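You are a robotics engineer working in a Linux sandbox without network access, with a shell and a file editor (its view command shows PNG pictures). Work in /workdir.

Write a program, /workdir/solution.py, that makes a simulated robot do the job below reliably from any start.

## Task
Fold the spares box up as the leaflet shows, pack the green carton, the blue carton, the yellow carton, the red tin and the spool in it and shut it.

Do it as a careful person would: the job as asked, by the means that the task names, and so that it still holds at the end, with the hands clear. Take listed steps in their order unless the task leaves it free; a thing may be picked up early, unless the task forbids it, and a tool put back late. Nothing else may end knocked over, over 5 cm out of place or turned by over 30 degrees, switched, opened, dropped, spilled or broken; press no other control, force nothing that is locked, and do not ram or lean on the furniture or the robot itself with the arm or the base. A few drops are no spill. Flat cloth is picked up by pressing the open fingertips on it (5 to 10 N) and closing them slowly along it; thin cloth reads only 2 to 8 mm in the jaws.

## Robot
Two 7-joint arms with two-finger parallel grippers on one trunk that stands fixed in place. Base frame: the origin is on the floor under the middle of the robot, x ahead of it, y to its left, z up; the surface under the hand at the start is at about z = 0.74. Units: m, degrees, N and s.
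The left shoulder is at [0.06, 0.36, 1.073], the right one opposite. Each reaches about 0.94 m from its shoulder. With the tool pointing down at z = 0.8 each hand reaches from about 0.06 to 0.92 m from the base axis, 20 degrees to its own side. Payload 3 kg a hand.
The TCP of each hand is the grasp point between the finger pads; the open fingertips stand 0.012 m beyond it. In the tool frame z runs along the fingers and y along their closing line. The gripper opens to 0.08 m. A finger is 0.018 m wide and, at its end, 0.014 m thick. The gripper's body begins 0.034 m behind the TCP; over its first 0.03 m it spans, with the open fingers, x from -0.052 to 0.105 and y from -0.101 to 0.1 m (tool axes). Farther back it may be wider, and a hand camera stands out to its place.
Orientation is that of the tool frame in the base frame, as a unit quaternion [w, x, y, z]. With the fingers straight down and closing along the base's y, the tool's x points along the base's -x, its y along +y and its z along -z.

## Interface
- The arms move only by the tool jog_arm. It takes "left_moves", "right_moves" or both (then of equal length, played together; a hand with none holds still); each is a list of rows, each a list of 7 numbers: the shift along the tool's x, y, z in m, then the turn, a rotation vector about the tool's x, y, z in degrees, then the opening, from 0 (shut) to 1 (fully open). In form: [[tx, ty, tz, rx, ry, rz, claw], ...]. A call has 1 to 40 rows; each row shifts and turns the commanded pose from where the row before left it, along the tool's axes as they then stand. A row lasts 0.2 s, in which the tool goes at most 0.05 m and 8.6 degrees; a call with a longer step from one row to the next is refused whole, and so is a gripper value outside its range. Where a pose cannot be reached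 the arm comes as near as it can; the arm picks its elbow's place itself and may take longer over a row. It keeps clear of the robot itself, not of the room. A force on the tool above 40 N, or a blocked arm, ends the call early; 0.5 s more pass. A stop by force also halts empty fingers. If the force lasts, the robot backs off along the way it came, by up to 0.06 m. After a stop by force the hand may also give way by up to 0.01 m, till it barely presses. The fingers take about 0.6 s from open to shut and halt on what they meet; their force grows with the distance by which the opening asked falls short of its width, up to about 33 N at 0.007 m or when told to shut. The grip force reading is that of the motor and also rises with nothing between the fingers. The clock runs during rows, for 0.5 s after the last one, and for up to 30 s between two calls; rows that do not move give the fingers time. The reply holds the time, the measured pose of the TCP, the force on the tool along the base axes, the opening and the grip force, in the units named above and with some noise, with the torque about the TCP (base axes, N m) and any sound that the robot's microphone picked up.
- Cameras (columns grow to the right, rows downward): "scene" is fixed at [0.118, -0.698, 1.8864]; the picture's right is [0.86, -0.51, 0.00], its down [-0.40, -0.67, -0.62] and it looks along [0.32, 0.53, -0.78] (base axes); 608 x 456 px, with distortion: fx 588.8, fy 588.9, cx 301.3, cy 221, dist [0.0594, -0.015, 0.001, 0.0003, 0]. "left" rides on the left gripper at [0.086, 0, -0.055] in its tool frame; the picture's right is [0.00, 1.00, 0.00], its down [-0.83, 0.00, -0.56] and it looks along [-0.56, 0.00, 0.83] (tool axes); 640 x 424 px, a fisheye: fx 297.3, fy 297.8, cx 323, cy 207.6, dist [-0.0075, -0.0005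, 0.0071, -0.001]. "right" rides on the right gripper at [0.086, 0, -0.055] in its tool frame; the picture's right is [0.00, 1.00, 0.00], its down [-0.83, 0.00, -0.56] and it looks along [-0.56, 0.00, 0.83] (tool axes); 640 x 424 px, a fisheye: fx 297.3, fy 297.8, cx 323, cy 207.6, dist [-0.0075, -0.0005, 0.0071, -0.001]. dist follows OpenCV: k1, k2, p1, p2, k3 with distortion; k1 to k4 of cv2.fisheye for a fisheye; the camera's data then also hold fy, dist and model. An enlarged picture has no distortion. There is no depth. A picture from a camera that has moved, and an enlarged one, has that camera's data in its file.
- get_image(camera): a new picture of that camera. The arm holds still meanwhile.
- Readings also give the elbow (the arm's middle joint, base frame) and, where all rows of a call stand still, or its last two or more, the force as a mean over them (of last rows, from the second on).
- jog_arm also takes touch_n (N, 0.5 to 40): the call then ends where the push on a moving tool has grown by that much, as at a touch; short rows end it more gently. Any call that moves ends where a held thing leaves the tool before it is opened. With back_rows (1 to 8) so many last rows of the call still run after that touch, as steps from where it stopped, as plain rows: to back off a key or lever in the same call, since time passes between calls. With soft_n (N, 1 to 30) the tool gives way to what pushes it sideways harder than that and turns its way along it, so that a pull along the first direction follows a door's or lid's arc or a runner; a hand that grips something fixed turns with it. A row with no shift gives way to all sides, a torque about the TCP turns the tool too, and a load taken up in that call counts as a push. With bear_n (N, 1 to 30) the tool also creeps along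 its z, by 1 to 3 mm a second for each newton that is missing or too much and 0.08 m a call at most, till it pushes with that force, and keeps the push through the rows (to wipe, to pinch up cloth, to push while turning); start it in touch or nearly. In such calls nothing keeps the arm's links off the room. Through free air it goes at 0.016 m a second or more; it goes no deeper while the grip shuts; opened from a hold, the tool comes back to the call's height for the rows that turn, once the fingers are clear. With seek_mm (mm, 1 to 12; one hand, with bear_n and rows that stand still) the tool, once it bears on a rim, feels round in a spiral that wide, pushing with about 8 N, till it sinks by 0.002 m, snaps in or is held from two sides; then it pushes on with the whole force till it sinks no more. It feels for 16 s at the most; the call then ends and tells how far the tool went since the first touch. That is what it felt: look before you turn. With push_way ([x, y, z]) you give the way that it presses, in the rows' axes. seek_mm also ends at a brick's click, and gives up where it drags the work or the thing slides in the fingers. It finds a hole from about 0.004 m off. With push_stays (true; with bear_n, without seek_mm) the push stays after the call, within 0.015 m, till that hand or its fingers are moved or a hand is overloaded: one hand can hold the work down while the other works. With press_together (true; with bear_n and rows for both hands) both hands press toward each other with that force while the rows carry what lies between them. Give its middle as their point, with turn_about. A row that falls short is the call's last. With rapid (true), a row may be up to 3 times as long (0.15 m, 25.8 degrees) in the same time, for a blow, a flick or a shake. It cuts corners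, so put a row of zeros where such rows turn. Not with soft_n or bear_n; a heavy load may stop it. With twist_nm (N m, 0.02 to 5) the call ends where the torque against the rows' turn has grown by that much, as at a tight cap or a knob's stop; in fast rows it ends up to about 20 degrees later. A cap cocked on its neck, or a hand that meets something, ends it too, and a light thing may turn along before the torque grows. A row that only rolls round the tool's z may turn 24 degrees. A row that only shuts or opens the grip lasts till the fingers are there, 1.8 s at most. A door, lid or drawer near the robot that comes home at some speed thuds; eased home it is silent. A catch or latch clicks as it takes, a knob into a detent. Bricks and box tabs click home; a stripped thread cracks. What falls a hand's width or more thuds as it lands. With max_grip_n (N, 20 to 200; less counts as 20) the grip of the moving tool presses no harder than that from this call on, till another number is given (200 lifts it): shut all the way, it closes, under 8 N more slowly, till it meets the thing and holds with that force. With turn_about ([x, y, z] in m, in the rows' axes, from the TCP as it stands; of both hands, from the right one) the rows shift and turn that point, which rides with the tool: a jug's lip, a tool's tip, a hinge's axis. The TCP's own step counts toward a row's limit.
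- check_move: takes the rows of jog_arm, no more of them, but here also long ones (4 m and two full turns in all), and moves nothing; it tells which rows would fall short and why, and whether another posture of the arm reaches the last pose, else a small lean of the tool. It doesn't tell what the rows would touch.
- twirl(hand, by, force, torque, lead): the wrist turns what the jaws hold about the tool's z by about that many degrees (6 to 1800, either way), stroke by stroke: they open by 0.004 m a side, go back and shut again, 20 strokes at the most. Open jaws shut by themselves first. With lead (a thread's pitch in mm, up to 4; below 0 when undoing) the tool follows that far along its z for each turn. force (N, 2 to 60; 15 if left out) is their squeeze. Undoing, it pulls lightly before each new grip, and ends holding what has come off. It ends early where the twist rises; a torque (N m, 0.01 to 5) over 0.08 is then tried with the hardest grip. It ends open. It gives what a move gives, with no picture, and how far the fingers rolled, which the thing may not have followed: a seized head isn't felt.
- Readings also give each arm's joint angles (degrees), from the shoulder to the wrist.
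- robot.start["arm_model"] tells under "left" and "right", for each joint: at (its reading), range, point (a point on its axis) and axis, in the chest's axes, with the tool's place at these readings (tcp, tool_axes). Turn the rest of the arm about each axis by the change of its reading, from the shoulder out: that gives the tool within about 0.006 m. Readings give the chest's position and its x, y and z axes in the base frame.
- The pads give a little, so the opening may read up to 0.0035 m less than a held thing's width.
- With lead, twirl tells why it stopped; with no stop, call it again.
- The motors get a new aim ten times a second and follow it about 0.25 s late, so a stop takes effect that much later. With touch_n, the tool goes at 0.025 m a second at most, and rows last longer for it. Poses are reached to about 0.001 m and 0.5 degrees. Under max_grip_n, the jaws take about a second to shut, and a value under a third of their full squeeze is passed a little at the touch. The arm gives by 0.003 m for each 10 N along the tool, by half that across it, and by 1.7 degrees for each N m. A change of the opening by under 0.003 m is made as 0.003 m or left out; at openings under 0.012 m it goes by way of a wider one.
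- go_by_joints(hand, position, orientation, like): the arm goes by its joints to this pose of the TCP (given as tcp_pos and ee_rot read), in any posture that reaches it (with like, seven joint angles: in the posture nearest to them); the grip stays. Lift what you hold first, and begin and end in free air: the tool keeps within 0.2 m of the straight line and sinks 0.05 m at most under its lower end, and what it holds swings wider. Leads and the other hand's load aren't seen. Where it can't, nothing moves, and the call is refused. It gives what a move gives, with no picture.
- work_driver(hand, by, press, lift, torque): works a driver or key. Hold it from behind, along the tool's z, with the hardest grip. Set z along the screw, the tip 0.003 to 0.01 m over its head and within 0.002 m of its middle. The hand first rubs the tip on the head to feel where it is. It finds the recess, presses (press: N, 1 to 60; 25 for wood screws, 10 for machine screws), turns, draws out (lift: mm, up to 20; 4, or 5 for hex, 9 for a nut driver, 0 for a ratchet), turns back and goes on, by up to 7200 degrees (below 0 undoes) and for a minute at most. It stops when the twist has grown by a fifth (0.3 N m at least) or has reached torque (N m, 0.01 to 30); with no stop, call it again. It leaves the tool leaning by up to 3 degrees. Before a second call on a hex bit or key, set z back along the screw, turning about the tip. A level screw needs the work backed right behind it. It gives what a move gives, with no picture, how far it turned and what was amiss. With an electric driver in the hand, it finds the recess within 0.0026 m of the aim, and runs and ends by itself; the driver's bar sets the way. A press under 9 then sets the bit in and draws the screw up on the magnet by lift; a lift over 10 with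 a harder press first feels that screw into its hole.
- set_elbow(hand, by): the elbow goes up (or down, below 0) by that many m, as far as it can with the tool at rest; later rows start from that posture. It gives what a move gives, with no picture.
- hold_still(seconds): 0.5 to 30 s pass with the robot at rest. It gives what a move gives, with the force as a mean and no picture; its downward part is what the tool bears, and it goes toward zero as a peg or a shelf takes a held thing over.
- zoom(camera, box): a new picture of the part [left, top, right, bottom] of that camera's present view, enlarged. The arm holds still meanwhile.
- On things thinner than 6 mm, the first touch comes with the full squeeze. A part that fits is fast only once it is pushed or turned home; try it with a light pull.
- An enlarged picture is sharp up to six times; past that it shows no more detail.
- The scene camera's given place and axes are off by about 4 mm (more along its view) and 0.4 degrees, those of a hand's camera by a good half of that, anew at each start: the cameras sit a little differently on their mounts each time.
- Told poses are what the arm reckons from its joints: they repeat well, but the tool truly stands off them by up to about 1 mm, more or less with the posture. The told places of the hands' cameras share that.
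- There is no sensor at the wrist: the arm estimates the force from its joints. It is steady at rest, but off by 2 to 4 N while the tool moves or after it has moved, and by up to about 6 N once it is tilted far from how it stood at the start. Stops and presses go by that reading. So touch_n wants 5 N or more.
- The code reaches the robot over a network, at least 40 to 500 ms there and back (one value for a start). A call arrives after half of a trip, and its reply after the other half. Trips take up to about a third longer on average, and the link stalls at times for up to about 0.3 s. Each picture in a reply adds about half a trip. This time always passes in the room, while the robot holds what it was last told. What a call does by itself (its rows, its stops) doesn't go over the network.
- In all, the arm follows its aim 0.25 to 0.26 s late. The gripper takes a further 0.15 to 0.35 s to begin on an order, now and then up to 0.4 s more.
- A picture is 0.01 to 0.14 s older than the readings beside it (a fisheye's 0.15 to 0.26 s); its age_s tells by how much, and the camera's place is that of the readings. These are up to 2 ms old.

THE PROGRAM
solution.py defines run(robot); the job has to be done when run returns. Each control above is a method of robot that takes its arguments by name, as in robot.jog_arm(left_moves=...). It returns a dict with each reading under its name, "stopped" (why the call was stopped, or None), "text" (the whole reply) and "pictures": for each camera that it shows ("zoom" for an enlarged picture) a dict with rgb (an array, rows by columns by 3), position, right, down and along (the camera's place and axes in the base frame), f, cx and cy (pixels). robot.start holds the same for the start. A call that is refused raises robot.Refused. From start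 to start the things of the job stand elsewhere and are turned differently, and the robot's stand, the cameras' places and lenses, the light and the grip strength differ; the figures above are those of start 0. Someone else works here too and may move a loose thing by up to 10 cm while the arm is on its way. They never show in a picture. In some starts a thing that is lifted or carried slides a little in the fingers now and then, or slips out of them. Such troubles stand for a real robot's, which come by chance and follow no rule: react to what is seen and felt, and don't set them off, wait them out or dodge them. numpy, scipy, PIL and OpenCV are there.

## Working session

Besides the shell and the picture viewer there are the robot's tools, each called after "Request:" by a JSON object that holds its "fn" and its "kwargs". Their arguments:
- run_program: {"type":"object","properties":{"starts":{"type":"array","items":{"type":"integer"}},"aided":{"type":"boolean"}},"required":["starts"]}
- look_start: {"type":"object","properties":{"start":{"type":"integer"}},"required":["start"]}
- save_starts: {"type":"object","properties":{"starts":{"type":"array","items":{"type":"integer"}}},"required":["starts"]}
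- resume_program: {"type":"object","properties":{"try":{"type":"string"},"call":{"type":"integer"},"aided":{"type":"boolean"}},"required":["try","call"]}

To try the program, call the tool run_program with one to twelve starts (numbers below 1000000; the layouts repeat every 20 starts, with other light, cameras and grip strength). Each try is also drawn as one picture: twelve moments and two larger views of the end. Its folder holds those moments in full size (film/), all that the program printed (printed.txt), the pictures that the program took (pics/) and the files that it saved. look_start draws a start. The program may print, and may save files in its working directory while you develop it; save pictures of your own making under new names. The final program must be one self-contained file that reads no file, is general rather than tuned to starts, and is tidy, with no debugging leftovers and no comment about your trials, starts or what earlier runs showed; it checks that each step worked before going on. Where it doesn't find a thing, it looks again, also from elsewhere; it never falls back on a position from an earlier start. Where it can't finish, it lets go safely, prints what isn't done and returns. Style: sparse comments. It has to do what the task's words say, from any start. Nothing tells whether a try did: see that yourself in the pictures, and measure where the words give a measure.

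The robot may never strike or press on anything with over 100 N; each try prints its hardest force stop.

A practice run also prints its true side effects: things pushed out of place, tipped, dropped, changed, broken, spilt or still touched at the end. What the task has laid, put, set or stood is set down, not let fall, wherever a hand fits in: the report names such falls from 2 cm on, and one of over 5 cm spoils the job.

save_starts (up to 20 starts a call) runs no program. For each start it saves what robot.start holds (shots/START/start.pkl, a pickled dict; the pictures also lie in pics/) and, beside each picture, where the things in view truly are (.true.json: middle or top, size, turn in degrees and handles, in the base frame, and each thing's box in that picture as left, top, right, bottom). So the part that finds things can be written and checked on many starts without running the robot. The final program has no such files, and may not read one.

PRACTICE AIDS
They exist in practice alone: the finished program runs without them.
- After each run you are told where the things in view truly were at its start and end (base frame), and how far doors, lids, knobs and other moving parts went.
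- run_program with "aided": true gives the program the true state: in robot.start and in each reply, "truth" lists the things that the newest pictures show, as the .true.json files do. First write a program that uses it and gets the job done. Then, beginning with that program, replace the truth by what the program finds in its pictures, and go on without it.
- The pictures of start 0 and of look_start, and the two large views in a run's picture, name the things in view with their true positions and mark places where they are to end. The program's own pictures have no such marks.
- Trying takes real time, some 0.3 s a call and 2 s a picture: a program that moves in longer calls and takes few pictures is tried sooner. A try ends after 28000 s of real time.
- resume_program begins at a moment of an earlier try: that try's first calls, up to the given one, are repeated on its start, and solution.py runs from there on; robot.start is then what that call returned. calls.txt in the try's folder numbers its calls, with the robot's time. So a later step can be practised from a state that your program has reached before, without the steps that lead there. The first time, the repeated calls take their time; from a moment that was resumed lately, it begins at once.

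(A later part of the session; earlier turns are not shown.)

```bash
cd /workdir; ls -R runs/002_start4 | head -60; cat runs/002_start4/calls.txt
```

```text
runs/002_start4:
blank.png
calls.txt
film
film.png
leaf_0.png
leaf_1.png
leaf_2.png
leaf_3.png
leaf_4.png
leaf_5.png
leaf_all.png
pics
printed.txt
solution.py

runs/002_start4/film:
00_0s.png
01_0s.png
02_0s.png
03_6s.png
04_6s.png
05_6s.png
06_6s.png
07_6s.png
08_6s.png
09_6s.png
10_6s.png
11_6s.png

runs/002_start4/pics:
000_left.json
000_left.png
000_right.json
000_right.png
000_scene.json
000_scene.png
001_zoom.json
001_zoom.png
002_zoom.json
002_zoom.png
003_zoom.json
003_zoom.png
004_zoom.json
004_zoom.png
005_zoom.json
005_zoom.png
006_zoom.json
006_zoom.png
007_zoom.json
007_zoom.png
008_zoom.json
008_zoom.png
1 0.2 s zoom
2 0.6 s zoom
3 1.1 s zoom
4 1.5 s zoom
5 2.0 s zoom
6 2.5 s zoom
7 2.9 s zoom
8 3.4 s zoom
9 6.1 s jog_arm
```

View /workdir/runs/002_start4/leaf_all.png

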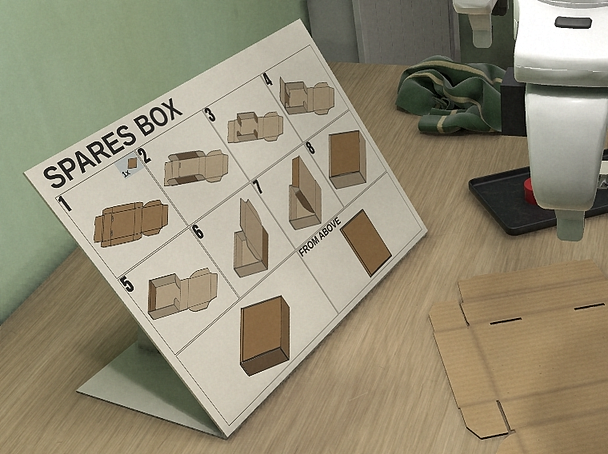

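View /workdir/runs/002_start4/blank.png

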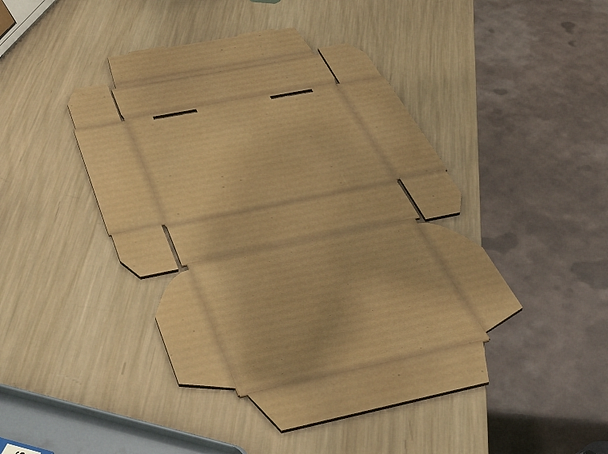

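```bash
cd /workdir; cat > lib0.py <<'EOF'
import numpy as np, cv2
from scipy.spatial.transform import Rotation as Rot

def save(name, pic):
    cv2.imwrite(name + '.png', cv2.cvtColor(pic['rgb'], cv2.COLOR_RGB2BGR))

def q2R(q):
    return Rot.from_quat([q[1], q[2], q[3], q[0]]).as_matrix()

def rows_to(p0, R0, p1, R1, claw, step=0.04, astep=8.0):
    rv = Rot.from_matrix(R0.T @ R1).as_rotvec()
    n = int(max(1, np.ceil(np.linalg.norm(p1 - p0) / step), np.ceil(np.degrees(np.linalg.norm(rv)) / astep)))
    rows = []
    R = R0
    for i in range(n):
        rows.append(list(R.T @ (p1 - p0) / n) + list(np.degrees(rv) / n) + [claw])
        R = R @ Rot.from_rotvec(rv / n).as_matrix()
    return rows
DOWN = np.array([[-1., 0, 0], [0, 1, 0], [0, 0, -1]])
def Ry(a): return Rot.from_euler('y', a, degrees=True).as_matrix()
def Rz(a): return Rot.from_euler('z', a, degrees=True).as_matrix()
EOF
cat lib0.py > solution.py; cat >> solution.py <<'EOF'
def run(robot):
    s = robot.start
    p0 = np.array(s['right_tcp_pos']); R0 = q2R(s['right_ee_rot'])
    r = robot.jog_arm(right_moves=rows_to(p0, R0, np.array([0.6, 0.0, 1.02]), Ry(-15) @ DOWN, 1))
    print(r['text'])
    r = robot.get_image(camera='right')
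    save('v0', r['pictures']['right'])
    for i, b in enumerate([[100,0,540,290],[170,30,320,130],[270,30,420,130],[370,30,520,130],[170,110,320,210],[270,110,420,210],[370,110,520,210]]):
        r = robot.zoom(camera='right', box=b)
        save(f'leaf_{i}', r['pictures']['zoom'])
EOF
```

```text
(no output)
```

Request:
{"fn": "run_program", "kwargs": {"starts": [4], "aided": true}}

```text
start 4: the program ran to its end; ended at 5 s after 9 calls; force stops 0; side effects: none; picture: runs/003_start4/film.png
truly, at the start (base frame, m): spares box middle [0.5, 0.116, 0.741], turned 24.0 degrees; green carton middle [0.682, 0.457, 0.757], turned -101.0 degrees; spares box inside top [0.499, 0.118, 0.743], turned 24.0 degrees; blue carton middle [0.604, 0.472, 0.757], turned -101.0 degrees; yellow carton middle [0.53, 0.486, 0.756], turned -101.0 degrees; red tin middle [0.571, -0.208, 0.755], turned -57.0 degrees; spool middle [0.487, -0.263, 0.756], turned -57.0 degrees; spares box inner wall middle [0.557, -0.012, 0.741], turned to -0.0 degrees (shut 90.0, open 0.0); spares box wall top middle [0.547, 0.011, 0.741], turned to -0.0 degrees (shut 90.0, open 0.0); spares box right lid wing middle [0.521, 0.322, 0.741], turned to 0.0 degrees (shut 90.0, open 0.0); spares box lid middle [0.428, 0.277, 0.741], turned to -0.0 degrees (shut 90.0, open 0.0); spares box front wall middle [0.537, 0.033, 0.741], turned to -0.0 degrees (shut 90.0, open 0.0); spares box lid flap middle [0.395, 0.352, 0.741], turned to 0.0 degrees (shut 90.0, open 0.0); spares box right front ear middle [0.641, 0.077, 0.741], turned to -0.0 degrees (shut 90.0, open 0.0); spares box right back ear middle [0.566, 0.245, 0.741], turned to 0.0 degrees (shut 90.0, open 0.0); spares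 box back wall middle [0.463, 0.199, 0.741], turned to -0.0 degrees (shut 90.0, open 0.0)
truly, at the end (base frame, m): spares box middle [0.5, 0.116, 0.741], turned 24.0 degrees; green carton middle [0.682, 0.457, 0.757], turned -101.0 degrees; spares box inside top [0.499, 0.118, 0.743], turned 24.0 degrees; blue carton middle [0.604, 0.472, 0.757], turned -101.0 degrees; yellow carton middle [0.53, 0.486, 0.756], turned -101.0 degrees; red tin middle [0.571, -0.208, 0.755], turned -57.0 degrees; spool middle [0.487, -0.263, 0.756], turned -57.0 degrees; spares box inner wall middle [0.557, -0.012, 0.741], turned to -0.0 degrees (shut 90.0, open 0.0); spares box wall top middle [0.547, 0.011, 0.741], turned to -0.0 degrees (shut 90.0, open 0.0); spares box front wall middle [0.537, 0.033, 0.741], turned to -0.0 degrees (shut 90.0, open 0.0); spares box right front ear middle [0.641, 0.077, 0.741], turned to -0.0 degrees (shut 90.0, open 0.0); spares box right lid wing middle [0.521, 0.322, 0.741], turned to 0.0 degrees (shut 90.0, open 0.0); spares box right side middle [0.603, 0.162, 0.741], turned to 0.0 degrees (shut 90.0, open 0.0); spares box leaflet middle [0.85, 0.079, 0.873], turned -105.0 degrees; spares box left front ear middle [0.434, -0.014, 0.741], turned to -0.0 degrees (shut 90.0, open 0.0); spares box lid middle [0.428, 0.277, 0.741], turned to -0.0 degrees (shut 90.0, open 0.0)
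truly, parts that move: spares box inner wall turns from 90 (shut) to 0 (open) degrees: -0 at the start, -0 to -0 on the way, -0 at the end; spares box wall top turns from 90 (shut) to 0 (open) degrees: -0 at the start, -0 to -0 on the way, -0 at the end; spares box right lid wing turns from 90 (shut) to 0 (open) degrees: 0 at the start, 0 to 0 on the way, 0 at the end; spares box lid turns from 90 (shut) to 0 (open) degrees: -0 at the start, -0 to -0 on the way, -0 at the end; spares box front wall turns from 90 (shut) to 0 (open) degrees: -0 at the start, -0 to -0 on the way, -0 at the end; spares box lid flap turns from 90 (shut) to 0 (open) degrees: 0 at the start, 0 to 0 on the way, 0 at the end; spares box right front ear turns from 90 (shut) to 0 (open) degrees: -0 at the start, -0 to -0 on the way, -0 at the end; spares box right back ear turns from 90 (shut) to 0 (open) degrees: 0 at the start, 0 to 0 on the way, 0 at the end
t: 1.1
left_tcp_pos: [0.4699, 0.3325, 1.0598]
left_ee_rot: [0.0, 0.0, 1.0, 0.0]
left_contact_force: [-1.1, 0.5, -0.5]
left_torque: [-0.15, -0.11, -0.06]
left_finger_gap: 0.0802
left_grasp_force: 0.1
left_joint angles: [2.3, -23.1, 1.5, 144.4, 0.7, 58.6, 3.3]
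left_elbow: [0.0121, 0.3601, 1.396]
right_tcp_pos: [0.5999, -0.0003, 1.0207]
right_ee_rot: [0.129, 0.003, 0.992, 0.0]
right_contact_force: [0.1, 0.1, 0.9]
right_torque: [-0.11, 0.09, -0.04]
right_finger_gap: 0.0802
right_grasp_force: 0.1
right_joint angles: [32.3, 14.5, 3.0, 110.7, -13.4, 43.4, 44.3]
right_elbow: [0.1921, -0.2711, 1.358]
right joints allow a turn about the tool's z of: [80.0, -260.0]
chest position: [-0.0, -0.0001, 1.073]
chest axes: [[1.0, 0.0, 0.0], [0.0, 1.0, 0.0001], [0.0, -0.0001, 1.0]]
```

View /workdir/runs/003_start4/v0.png

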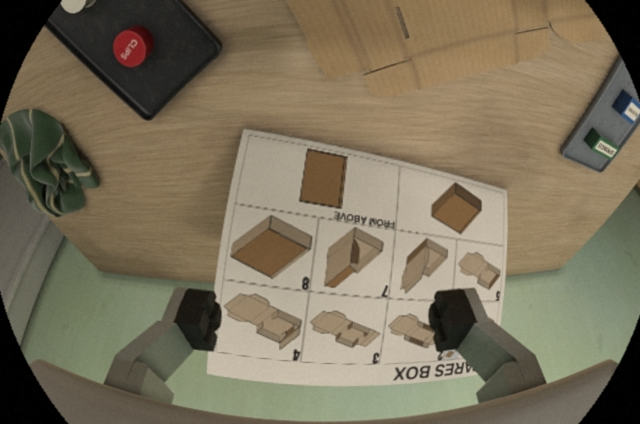

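```bash
cd /workdir; cat lib0.py > solution.py; cat >> solution.py <<'EOF'
def run(robot):
    s = robot.start
    p0 = np.array(s['right_tcp_pos']); R0 = q2R(s['right_ee_rot'])
    r = robot.jog_arm(right_moves=rows_to(p0, R0, np.array([0.66, 0.10, 1.10]), Rz(-15) @ Ry(-28) @ DOWN, 1))
    print(r['text'])
    r = robot.get_image(camera='right')
    save('v0', r['pictures']['right'])
    k = 0
    for y in (90, 160, 230):
        for x in (170, 270, 370):
            r = robot.zoom(camera='right', box=[x-10, y-5, x+120, y+82])
            save(f'leaf_{k}', r['pictures']['zoom']); k += 1
EOF
```

```text
(no output)
```

Request:
{"fn": "run_program", "kwargs": {"starts": [4]}}

```text
start 4: the program ran to its end; ended at 7 s after 11 calls; force stops 0; side effects: none; picture: runs/004_start4/film.png
truly, at the start (base frame, m): spares box middle [0.5, 0.116, 0.741], turned 24.0 degrees; green carton middle [0.682, 0.457, 0.757], turned -101.0 degrees; spares box inside top [0.499, 0.118, 0.743], turned 24.0 degrees; blue carton middle [0.604, 0.472, 0.757], turned -101.0 degrees; yellow carton middle [0.53, 0.486, 0.756], turned -101.0 degrees; red tin middle [0.571, -0.208, 0.755], turned -57.0 degrees; spool middle [0.487, -0.263, 0.756], turned -57.0 degrees; spares box inner wall middle [0.557, -0.012, 0.741], turned to -0.0 degrees (shut 90.0, open 0.0); spares box wall top middle [0.547, 0.011, 0.741], turned to -0.0 degrees (shut 90.0, open 0.0); spares box right lid wing middle [0.521, 0.322, 0.741], turned to 0.0 degrees (shut 90.0, open 0.0); spares box lid middle [0.428, 0.277, 0.741], turned to -0.0 degrees (shut 90.0, open 0.0); spares box front wall middle [0.537, 0.033, 0.741], turned to -0.0 degrees (shut 90.0, open 0.0); spares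 box lid flap middle [0.395, 0.352, 0.741], turned to 0.0 degrees (shut 90.0, open 0.0); spares box right front ear middle [0.641, 0.077, 0.741], turned to -0.0 degrees (shut 90.0, open 0.0); spares box right back ear middle [0.566, 0.245, 0.741], turned to 0.0 degrees (shut 90.0, open 0.0); spares box back wall middle [0.463, 0.199, 0.741], turned to -0.0 degrees (shut 90.0, open 0.0)
truly, at the end (base frame, m): spares box middle [0.5, 0.116, 0.741], turned 24.0 degrees; green carton middle [0.682, 0.457, 0.757], turned -101.0 degrees; spares box inside top [0.499, 0.118, 0.743], turned 24.0 degrees; blue carton middle [0.604, 0.472, 0.757], turned -101.0 degrees; yellow carton middle [0.53, 0.486, 0.756], turned -101.0 degrees; red tin middle [0.571, -0.208, 0.755], turned -57.0 degrees; spool middle [0.487, -0.263, 0.756], turned -57.0 degrees; spares box right lid wing middle [0.521, 0.322, 0.741], turned to 0.0 degrees (shut 90.0, open 0.0); spares box lid middle [0.428, 0.277, 0.741], turned to -0.0 degrees (shut 90.0, open 0.0); spares box lid flap middle [0.395, 0.352, 0.741], turned to 0.0 degrees (shut 90.0, open 0.0); spares box leaflet middle [0.85, 0.079, 0.873], turned -105.0 degrees; spares box right back ear middle [0.566, 0.245, 0.741], turned to 0.0 degrees (shut 90.0, open 0.0); spares box back wall middle [0.463, 0.199, 0.741], turned to -0.0 degrees (shut 90.0, open 0.0); spares box left lid wing middle [0.333, 0.238, 0.741], turned to 0.0 degrees (shut 90.0, open 0.0); spares box right front ear middle [0.641, 0.077, 0.741], turned to -0.0 degrees (shut 90.0, open 0.0); spares box right side middle [0.603, 0.162, 0.741], turned to 0.0 degrees (shut 90.0, open 0.0)
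truly, parts that move: spares box inner wall turns from 90 (shut) to 0 (open) degrees: -0 at the start, -0 to -0 on the way, -0 at the end; spares box wall top turns from 90 (shut) to 0 (open) degrees: -0 at the start, -0 to -0 on the way, -0 at the end; spares box right lid wing turns from 90 (shut) to 0 (open) degrees: 0 at the start, 0 to 0 on the way, 0 at the end; spares box lid turns from 90 (shut) to 0 (open) degrees: -0 at the start, -0 to -0 on the way, -0 at the end; spares box front wall turns from 90 (shut) to 0 (open) degrees: -0 at the start, -0 to -0 on the way, -0 at the end; spares box lid flap turns from 90 (shut) to 0 (open) degrees: 0 at the start, 0 to 0 on the way, 0 at the end; spares box right front ear turns from 90 (shut) to 0 (open) degrees: -0 at the start, -0 to -0 on the way, -0 at the end; spares box right back ear turns from 90 (shut) to 0 (open) degrees: 0 at the start, 0 to 0 on the way, 0 at the end
t: 1.5
left_tcp_pos: [0.47, 0.3326, 1.0598]
left_ee_rot: [0.0, 0.0, 1.0, 0.0]
left_contact_force: [-3.3, 1.1, -0.5]
left_torque: [-0.3, -0.33, -0.01]
left_finger_gap: 0.0802
left_grasp_force: 0.1
left_joint angles: [2.2, -23.1, 1.5, 144.5, 0.7, 58.6, 3.3]
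left_elbow: [0.0121, 0.3601, 1.396]
right_tcp_pos: [0.6602, 0.0997, 1.1007]
right_ee_rot: [0.237, 0.128, 0.962, -0.033]
right_contact_force: [0.8, 0.7, 2.3]
right_torque: [-0.16, 0.15, -0.01]
right_finger_gap: 0.0802
right_grasp_force: 0.1
right_joint angles: [43.1, 29.3, -1.4, 78.5, -26.3, 59.3, 68.2]
right_elbow: [0.2271, -0.2071, 1.308]
right joints allow a turn about the tool's z of: [50.0, -290.0]
chest position: [0.0001, -0.0001, 1.073]
chest axes: [[1.0, 0.0, -0.0001], [0.0, 1.0, 0.0], [0.0001, 0.0, 1.0]]
```

```bash
cd /workdir; python3 -c "
import cv2, numpy as np,glob
d=sorted(glob.glob('runs/*'))[-1]
ims=[cv2.imread(f'{d}/leaf_{i}.png') for i in range(9)]
m=np.vstack([np.hstack([cv2.resize(i,(640,424)) for i in ims[r*3:r*3+3]]) for r in range(3)])
cv2.imwrite('tmp/leaf.png',m[::-1,::-1])
"
```

```text
(no output)
```

View /workdir/tmp/leaf.png

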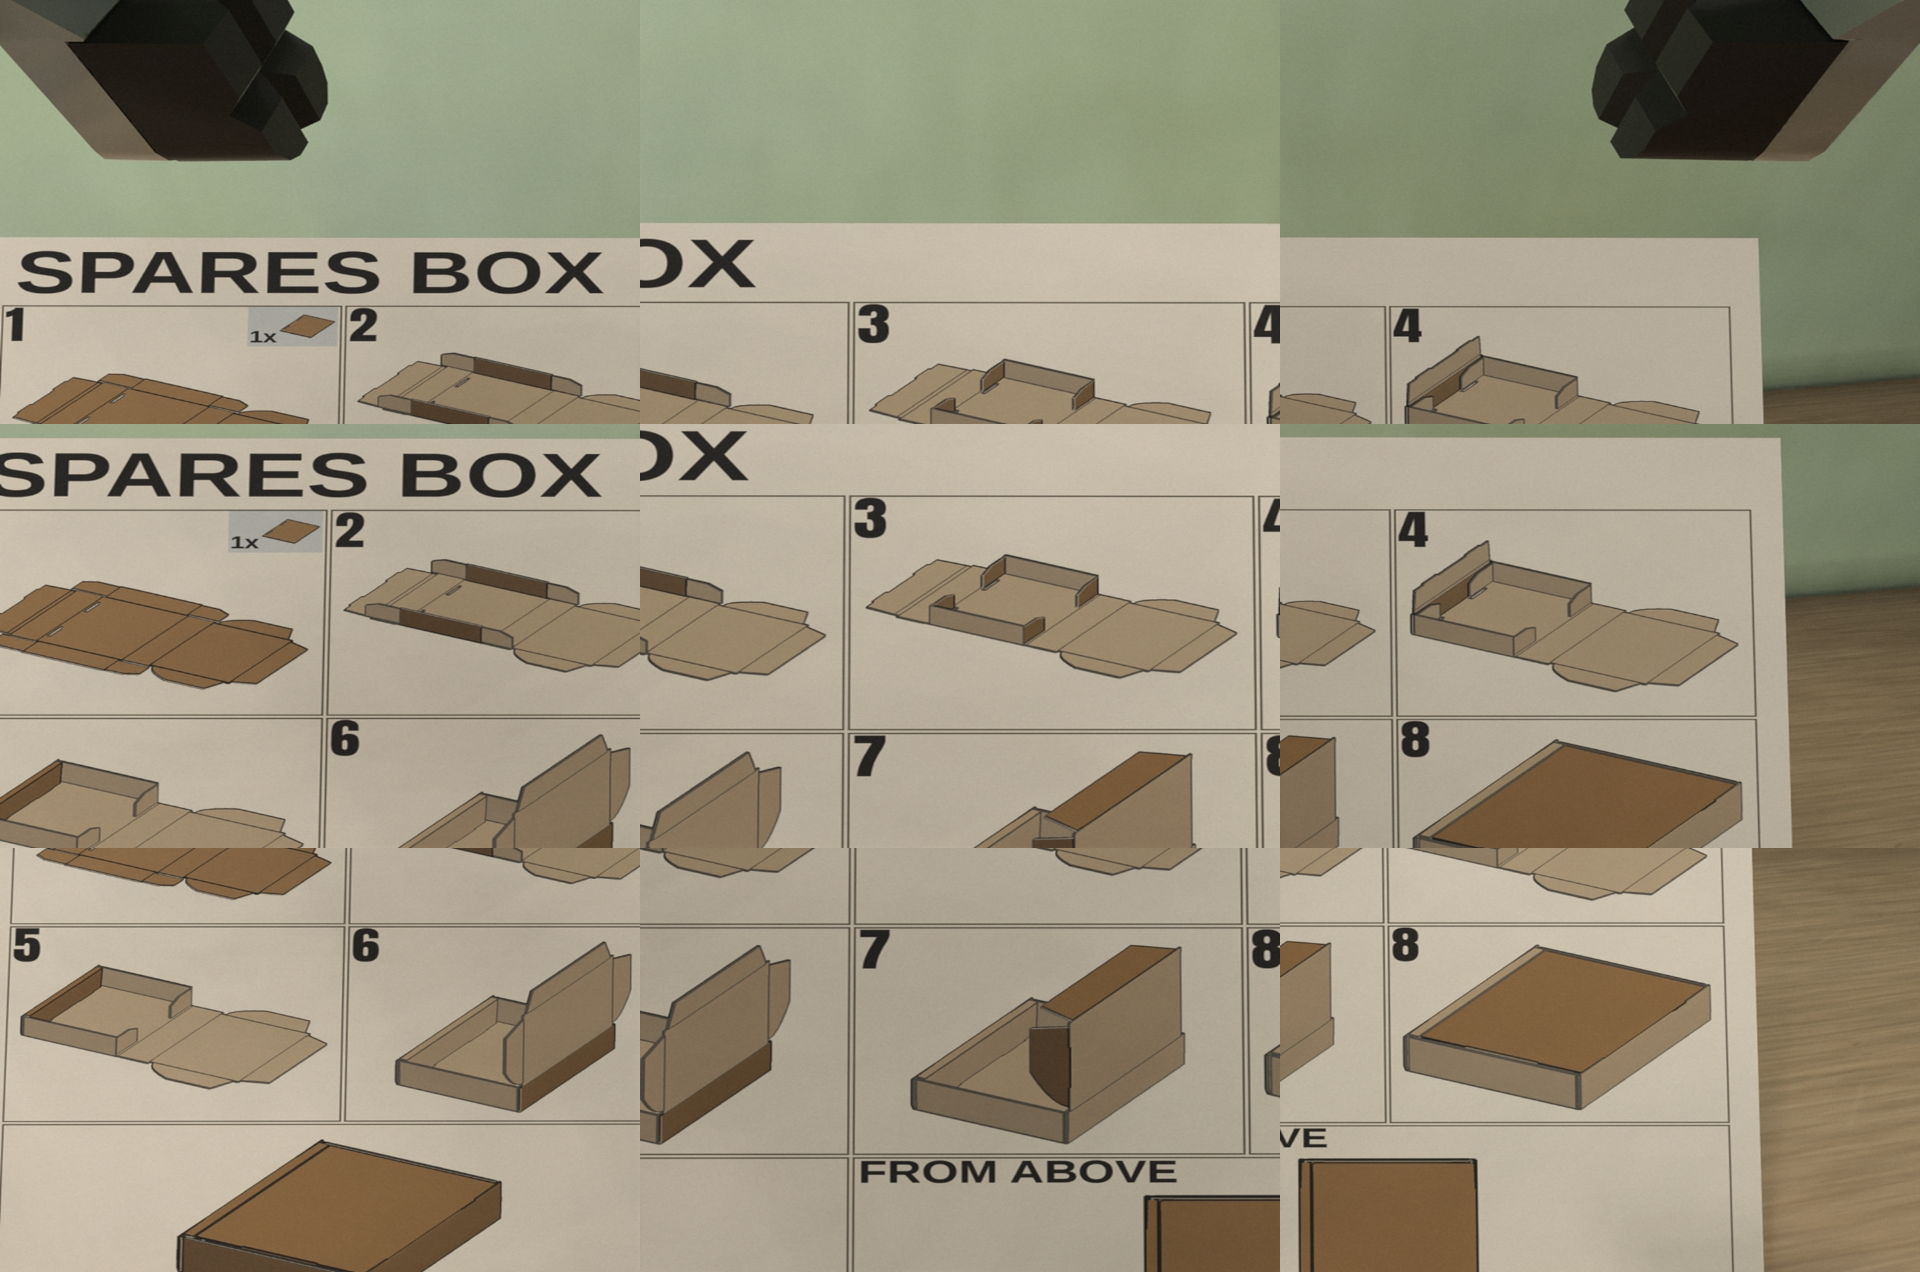

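```bash
cd /workdir; pip list 2>/dev/null | head -40; which gcc g++ clang; python3 -c "
import json,glob,numpy as np
from collections import defaultdict
D=defaultdict(lambda: defaultdict(list))
for i in range(20):
    th={}
    for c in ['scene','left','right']:
        for t in json.load(open(f'shots/{i}/pics/000_{c}.true.json'))['things']:
            th[t['name']]=t
    b=th['spares box']; c=np.array(b['centre'])
    d=np.array(th['spares box lid flap']['centre'])-np.array(th['spares box inner wall']['centre']) if 'spares box inner wall' in th and 'spares box lid flap' in th else None
    a=np.radians(b['yaw']) if d is None else np.arctan2(d[1],d[0])-np.pi/2
    R=np.array([[np.cos(a),-np.sin(a),0],[np.sin(a),np.cos(a),0],[0,0,1]])
    for n,t in th.items():
        if 'pivot' in t:
            D[n]['c'].append(R.T@(np.array(t['centre'])-c)); D[n]['p'].append(R.T@(np.array(t['pivot'])-c)); D[n]['a'].append(R.T@np.array(t['axis']))
            if 'handles' in t: D[n]['h'].append(R.T@(np.array(t['handles'][0])-c))
    if 'spares box leaflet' in th: print(i, th['spares box leaflet']['centre'], th['spares box leaflet']['size'], th['spares box leaflet']['yaw'], b['centre'])
    import pickle
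    s=pickle.load(open(f'shots/{i}/start.pkl','rb'))
    print(i,s['left_tcp_pos'],s['right_tcp_pos'],s['chest position'],np.round(s['chest axes'][0],3))
np.set_printoptions(precision=1,suppress=True)
for n in D:
    print(n,len(D[n]['c']),{k:np.mean(v,0)*(1000 if k!='a' else 1) for k,v in D[n].items()})
"
```

```text
0 [0.5432, 0.2819, 1.0309] [0.4779, -0.0818, 0.9964] [0.0001, 0.0, 1.073] [1. 0. 0.]
1 [0.5918, 0.2384, 1.0542] [0.618, -0.3232, 0.9804] [-0.0, -0.0001, 1.0731] [1. 0. 0.]
2 [0.4536, 0.3853, 1.0616] [0.406, -0.0577, 1.0674] [0.0001, -0.0001, 1.073] [1. 0. 0.]
3 [0.5869, 0.2957, 0.9767] [0.5399, -0.2067, 1.0081] [0.0002, 0.0, 1.073] [1. 0. 0.]
4 [0.47, 0.3327, 1.0598] [0.5949, -0.0178, 1.0587] [-0.0, 0.0, 1.073] [1. 0. 0.]
5 [0.4742, 0.3559, 1.0684] [0.6675, -0.1184, 1.0749] [0.0, -0.0, 1.073] [1. 0. 0.]
6 [0.5946, 0.178, 1.0797] [0.5771, -0.2983, 1.0757] [0.0001, 0.0, 1.0731] [1. 0. 0.]
7 [0.4541, 0.3135, 1.0241] [0.564, -0.0953, 1.0644] [0.0001, 0.0001, 1.0729] [1. 0. 0.]
8 [0.4391, 0.2732, 0.9874] [0.6017, -0.218, 1.0467] [0.0002, -0.0001, 1.0732] [1. 0. 0.]
9 [0.5046, 0.3351, 1.072] [0.6183, -0.1023, 1.0812] [-0.0, -0.0, 1.0731] [1. 0. 0.]
10 [0.4323, 0.2966, 1.0762] [0.6498, -0.238, 1.0392] [0.0, -0.0, 1.073] [1. 0. 0.]
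11 [0.5025, 0.2824, 0.9745] [0.6317, -0.2302, 1.0145] [-0.0001, -0.0, 1.0732] [1. 0. 0.]
12 [0.862, -0.061, 0.873] [0.42, 0.193, 0.265] -103.0 [0.567, 0.047, 0.741]
12 [0.4686, 0.2547, 1.0766] [0.6326, -0.1492, 1.0252] [0.0001, -0.0001, 1.0731] [1. 0. 0.]
13 [0.814, -0.005, 0.873] [0.42, 0.193, 0.265] -78.0 [0.438, 0.039, 0.741]
13 [0.5298, 0.384, 1.0328] [0.5474, -0.0981, 1.0166] [-0.0, 0.0004, 1.0728] [1. 0. 0.]
14 [0.5129, 0.3032, 0.981] [0.5145, -0.0925, 1.0466] [-0.0, -0.0001, 1.073] [1. 0. 0.]
15 [0.6179, 0.3117, 1.0399] [0.538, -0.1653, 1.0495] [0.0, 0.0001, 1.073] [1. 0. 0.]
16 [0.4333, 0.4256, 1.0119] [0.485, -0.0012, 1.0654] [-0.0001, -0.0001, 1.073] [1. 0. 0.]
17 [0.5173, 0.2709, 1.0143] [0.6445, -0.1761, 0.9881] [-0.0001, 0.0001, 1.0729] [1. 0. 0.]
18 [0.4893, 0.3328, 1.0731] [0.6248, -0.1504, 1.0408] [0.0001, 0.0, 1.0729] [1. 0. 0.]
19 [0.5412, 0.3047, 1.0764] [0.556, -0.1518, 0.974] [0.0002, -0.0, 1.073] [1. 0. 0.]
spares box back wall 14 {'c': array([-0.1, 90.6,  0. ]), 'p': array([-0.1, 69.2,  0. ]), 'a': array([1., 0., 0.])}
spares box lid 20 {'c': array([ -0.2, 176.3,   0. ]), 'p': array([ -0., 112.,   0.]), 'a': array([1., 0., 0.])}
spares box right back ear 11 {'c': array([112.8,  90.2,   0. ]), 'p': array([113.7,  65.8,   0. ]), 'a': array([1., 0., 0.]), 'h': array([108.7, 108.4,   0. ])}
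spares box right lid wing 15 {'c': array([102.9, 179.2,   0. ]), 'p': array([ 86.9, 176.3,   0. ]), 'a': array([ 0., -1.,  0.]), 'h': array([113.9, 188.7,   0. ])}
spares box left back ear 11 {'c': array([-113.1,   89.9,    0. ]), 'p': array([-113.9,   65.6,    0. ]), 'a': array([1., 0., 0.]), 'h': array([-104.3,  108.1,    0. ])}
spares box left lid wing 14 {'c': array([-103.3,  178.8,    0. ]), 'p': array([-87.2, 176.1,   0. ]), 'a': array([-0.,  1.,  0.]), 'h': array([-114.1,  188.4,    0. ])}
spares box lid flap 19 {'c': array([ -0.1, 257.3,   0. ]), 'p': array([ -0.1, 240. ,   0. ]), 'a': array([1., 0., 0.]), 'h': array([ -0.3, 267.1,   0. ])}
spares box right side 5 {'c': array([113.1,   0.1,   0. ]), 'p': array([91.5,  0.2,  0. ]), 'a': array([ 0., -1.,  0.])}
spares box left side 5 {'c': array([-113.5,    0.3,    0. ]), 'p': array([-91.6,   0.3,   0. ]), 'a': array([0., 1., 0.])}
spares box inner wall 12 {'c': array([   0. , -140.2,    0. ]), 'p': array([   0.1, -118.9,    0. ]), 'a': array([-1., -0.,  0.]), 'h': array([   0.1, -153.1,    0. ])}
spares box wall top 11 {'c': array([   0. , -115.8,    0. ]), 'p': array([  -0.1, -112.1,    0. ]), 'a': array([-1., -0.,  0.])}
spares box right front ear 12 {'c': array([113. , -92.8,   0. ]), 'p': array([113.7, -65.5,   0. ]), 'a': array([-1., -0.,  0.]), 'h': array([ 108.9, -113.5,    0. ])}
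spares box front wall 9 {'c': array([  0.2, -90.8,   0. ]), 'p': array([  0.1, -69.3,   0. ]), 'a': array([-1., -0.,  0.])}
spares box left front ear 2 {'c': array([-113. ,  -93.1,    0. ]), 'p': array([-113.6,  -66.1,    0. ]), 'a': array([-1.,  0.,  0.]), 'h': array([-104.5, -113.7,    0. ])}which: no gcc in (/usr/local/sbin:/usr/local/bin:/usr/sbin:/usr/bin:/sbin:/bin)
which: no g++ in (/usr/local/sbin:/usr/local/bin:/usr/sbin:/usr/bin:/sbin:/bin)
which: no clang in (/usr/local/sbin:/usr/local/bin:/usr/sbin:/usr/bin:/sbin:/bin)
```

```bash
cd /workdir; cat >> lib0.py <<'EOF'

def project(pic, P):
    d = np.asarray(P, float) - pic['position']
    x, y, z = d @ np.array(pic['right']), d @ np.array(pic['down']), d @ np.array(pic['along'])
    f, fy = pic['f'], pic.get('fy', pic['f'])
    k = pic.get('dist')
    if pic.get('model') == 'fisheye':
        r = np.hypot(x, y) + 1e-12
        t = np.arctan2(r, z)
        t2 = t * t
        s = t * (1 + t2 * (k[0] + t2 * (k[1] + t2 * (k[2] + t2 * k[3])))) / r
        a, b = x * s, y * s
    else:
        z = np.maximum(z, 1e-3)
        a, b = x / z, y / z
        if k is not None:
            r2 = a * a + b * b
            s = 1 + r2 * (k[0] + r2 * (k[1] + r2 * k[4]))
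            a, b = (a * s + 2 * k[2] * a * b + k[3] * (r2 + 2 * a * a),
                    b * s + k[2] * (r2 + 2 * b * b) + 2 * k[3] * a * b)
    return np.stack([pic['cx'] + f * a, pic['cy'] + fy * b], -1)

def truth(r):
    return {t['name']: t for t in r['truth']} if isinstance(r['truth'], list) else {t['name']: t for t in r['truth']['things']}

def cam_pose(cam_pos, yaw, tilt=34.0):
    R = Rz(yaw) @ Ry(tilt) @ DOWN
    return np.asarray(cam_pos) - R @ np.array([0.086, 0, -0.055]), R
EOF
cat lib0.py > solution.py; cat >> solution.py <<'EOF'
import pickle
def run(robot):
    s = robot.start
    print(type(s['truth']))
    p0 = np.array(s['right_tcp_pos']); R0 = q2R(s['right_ee_rot'])
    T = truth(s)
    b = T['spares box']
    c = np.array(b['centre']); B = Rz(b['yaw'])
    pics = []
    for y in (-0.09, 0.04, 0.18):
        p, R = cam_pose(c + B @ [0, y, 0.26], 0, 20)
        r = robot.jog_arm(right_moves=rows_to(p0, R0, p, R, 1) + [[0]*6+[1]]*2)
        p0, R0 = p, R
        print(r['right_tcp_pos'], p, r['stopped'])
        r = robot.get_image(camera='right'); pic = r['pictures']['right']
        pics.append(pic)
        for x in (-0.075, 0.075):
            u, v = project(pic, c + B @ [x, y, 0])
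            r = robot.zoom(camera='right', box=[int(u-130), int(max(0,v-90)), int(u+130), int(v+90)])
            pics.append(r['pictures']['zoom'])
    pickle.dump((pics, b), open('pics.pkl', 'wb'))
EOF
```

```text
(no output)
```

Request:
{"fn": "run_program", "kwargs": {"starts": [0], "aided": true}}

```text
start 0: the program ran to its end; ended at 11 s after 12 calls; force stops 0; side effects: none; picture: runs/005_start0/film.png
truly, at the start (base frame, m): spares box middle [0.517, 0.03, 0.741], turned 162.0 degrees; green carton middle [0.551, 0.456, 0.757], turned 53.0 degrees; spares box inside top [0.517, 0.028, 0.743], turned 162.0 degrees; blue carton middle [0.615, 0.408, 0.757], turned 53.0 degrees; yellow carton middle [0.675, 0.363, 0.756], turned 53.0 degrees; red tin middle [0.447, -0.359, 0.755], turned 88.0 degrees; spool middle [0.547, -0.362, 0.756], turned 88.0 degrees; spares box back wall middle [0.489, -0.056, 0.741], turned to -0.0 degrees (shut 90.0, open 0.0); spares box lid middle [0.462, -0.138, 0.741], turned to -0.0 degrees (shut 90.0, open 0.0); spares box right back ear middle [0.382, -0.021, 0.741], turned to 0.0 degrees (shut 90.0, open 0.0); spares box right lid wing middle [0.364, -0.108, 0.741], turned to 0.0 degrees (shut 90.0, open 0.0); spares box left back ear middle [0.597, -0.091, 0.741], turned to 0.0 degrees (shut 90.0, open 0.0); spares box left lid wing middle [0.56, -0.172, 0.741], turned to 0.0 degrees (shut 90.0, open 0.0); spares box lid flap middle [0.437, -0.215, 0.741], turned to 0.0 degrees (shut 90.0, open 0.0); spares box right side middle [0.41, 0.065, 0.741], turned to 0.0 degrees (shut 90.0, open 0.0); spares box left side middle [0.625, -0.005, 0.741], turned to 0.0 degrees (shut 90.0,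 open 0.0)
truly, at the end (base frame, m): spares box middle [0.517, 0.03, 0.741], turned 162.0 degrees; green carton middle [0.551, 0.456, 0.757], turned 53.0 degrees; spares box inside top [0.517, 0.028, 0.743], turned 162.0 degrees; blue carton middle [0.615, 0.408, 0.757], turned 53.0 degrees; yellow carton middle [0.675, 0.363, 0.756], turned 53.0 degrees; red tin middle [0.447, -0.359, 0.755], turned 88.0 degrees; spool middle [0.547, -0.362, 0.756], turned 88.0 degrees; spares box left lid wing middle [0.56, -0.172, 0.741], turned to 0.0 degrees (shut 90.0, open 0.0); spares box lid middle [0.462, -0.138, 0.741], turned to -0.0 degrees (shut 90.0, open 0.0); spares box left back ear middle [0.597, -0.091, 0.741], turned to 0.0 degrees (shut 90.0, open 0.0); spares box back wall middle [0.489, -0.056, 0.741], turned to -0.0 degrees (shut 90.0, open 0.0); spares box lid flap middle [0.437, -0.215, 0.741], turned to 0.0 degrees (shut 90.0, open 0.0); spares box right lid wing middle [0.364, -0.108, 0.741], turned to 0.0 degrees (shut 90.0, open 0.0); spares box left side middle [0.625, -0.005, 0.741], turned to 0.0 degrees (shut 90.0, open 0.0); spares box right back ear middle [0.382, -0.021, 0.741], turned to 0.0 degrees (shut 90.0, open 0.0); black spares tray middle [0.497, -0.361, 0.747], turned 88.0 degrees
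truly, parts that move: spares box back wall turns from 90 (shut) to 0 (open) degrees: -0 at the start, -0 to -0 on the way, -0 at the end; spares box lid turns from 90 (shut) to 0 (open) degrees: -0 at the start, -0 to -0 on the way, -0 at the end; spares box right back ear turns from 90 (shut) to 0 (open) degrees: 0 at the start, 0 to 0 on the way, 0 at the end; spares box right lid wing turns from 90 (shut) to 0 (open) degrees: 0 at the start, 0 to 0 on the way, 0 at the end; spares box left back ear turns from 90 (shut) to 0 (open) degrees: 0 at the start, 0 to 0 on the way, 0 at the end; spares box left lid wing turns from 90 (shut) to 0 (open) degrees: 0 at the start, 0 to 0 on the way, 0 at the end; spares box lid flap turns from 90 (shut) to 0 (open) degrees: 0 at the start, 0 to 0 on the way, 0 at the end; spares box right side turns from 90 (shut) to 0 (open) degrees: 0 at the start, 0 to 0 on the way, 0 at the end
<class 'list'>
[0.6065, 0.1152, 0.9196] [0.60681399 0.11559509 0.91990317] None
[0.5666, -0.0086, 0.9203] [ 0.56664178 -0.00804226  0.91990317] None
[0.5233, -0.1414, 0.9205] [ 0.5233794  -0.14119017  0.91990317] None
```

```bash
cd /workdir; cat > tmp/rect.py <<'EOF'
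import sys; sys.path.insert(0,'/workdir')
from lib0 import *
import pickle
pics,b=pickle.load(open('runs/005_start0/pics.pkl','rb'))
c=np.array(b['centre']); c[2]=0.743; B=Rz(b['yaw'])
S=4000
xs=np.arange(-0.15,0.15,1/S); ys=np.arange(-0.18,0.29,1/S)
Y,X=np.meshgrid(ys,xs)
P=c+np.stack([X,Y,0*X],-1)@B.T
out=np.zeros(X.shape+(3,),np.uint8); best=np.full(X.shape,1e9)
for p in pics:
    if 'model' in p: continue
    uv=project(p,P).astype(np.float32)
    h,w=p['rgb'].shape[:2]
    im=cv2.remap(p['rgb'],uv[...,0],uv[...,1],cv2.INTER_CUBIC)
    d=np.maximum(abs(uv[...,0]-w/2)/w,abs(uv[...,1]-h/2)/h)
    m=(d<best)&(d<0.5)
    out[m]=im[m]; best[m]=d[m]
out=cv2.cvtColor(out,cv2.COLOR_RGB2BGR)
out=np.clip((out.astype(float)-90)*2+100,0,255).astype(np.uint8)
for y in range(-180,290,20):
    u=int((y/1000+0.18)*S); cv2.line(out,(u,0),(u,15),(0,255,255)); cv2.putText(out,str(y),(u+2,28),0,0.45,(0,255,255))
for x in range(-140,150,20):
    v=int((x/1000+0.15)*S); cv2.line(out,(0,v),(15,v),(0,255,255)); cv2.putText(out,str(x),(18,v+4),0,0.45,(0,255,255))
cv2.imwrite('tmp/rect.png',out)
EOF
python3 tmp/rect.py
```

```text
(no output)
```

View /workdir/tmp/rect.png

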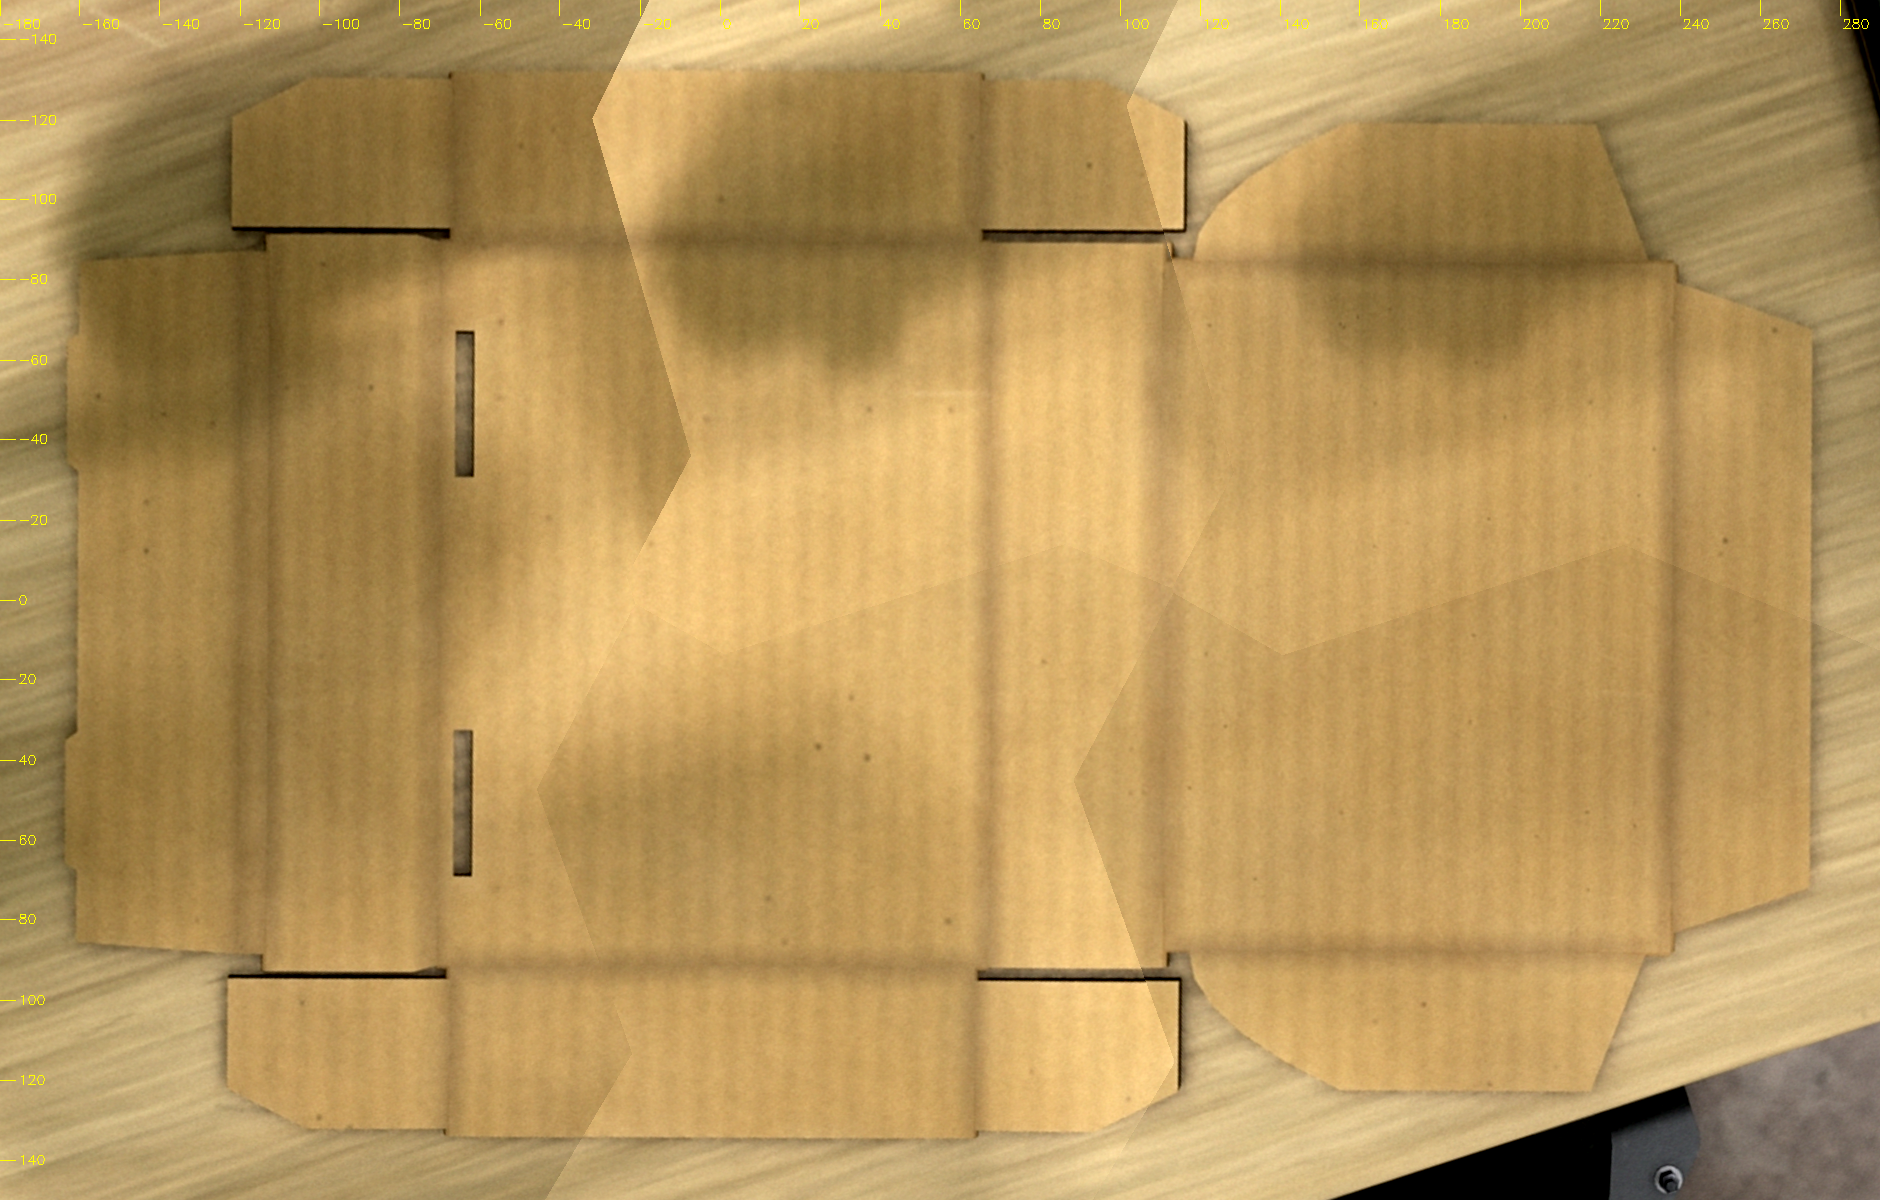

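```bash
cd /workdir
cat lib0.py > solution.py; cat >> solution.py <<'EOF'
import pickle
def run(robot):
    s = robot.start
    pr = np.array(s['right_tcp_pos']); Rr = q2R(s['right_ee_rot'])
    pl = np.array(s['left_tcp_pos']); Rl = q2R(s['left_ee_rot'])
    # right camera looks along +y horizontally at the left hand
    Rx = lambda a: Rot.from_euler('x', a, degrees=True).as_matrix()
    R1 = Rz(90) @ Ry(-56) @ DOWN
    p1 = np.array([0.5, -0.10, 0.98]) - R1 @ np.array([0.086, 0, -0.055])
    r = robot.jog_arm(right_moves=rows_to(pr, Rr, p1, R1, 1))
    print(r['text'])
    out = []
    for k, (yaw, claw) in enumerate([(0, 1), (-90, 1), (-90, 0), (90, 0.3)]):
        p2 = np.array([0.5, 0.28, 0.95]); R2 = Rz(yaw) @ DOWN
        r = robot.jog_arm(left_moves=rows_to(pl, Rl, p2, R2, claw) + [[0]*6+[claw]]*5); pl, Rl = p2, R2
        print(r['left_tcp_pos'], r['left_ee_rot'], r['stopped'])
        z = robot.zoom(camera='right', box=[173, 30, 473, 260])['pictures']['zoom']
        z2 = robot.zoom(camera='right', box=[268, 180, 378, 253])['pictures']['zoom']
        out.append((z, z2, r['left_tcp_pos'], r['left_ee_rot']))
    pickle.dump(out, open('pics.pkl', 'wb'))
EOF
```

```text
(no output)
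```

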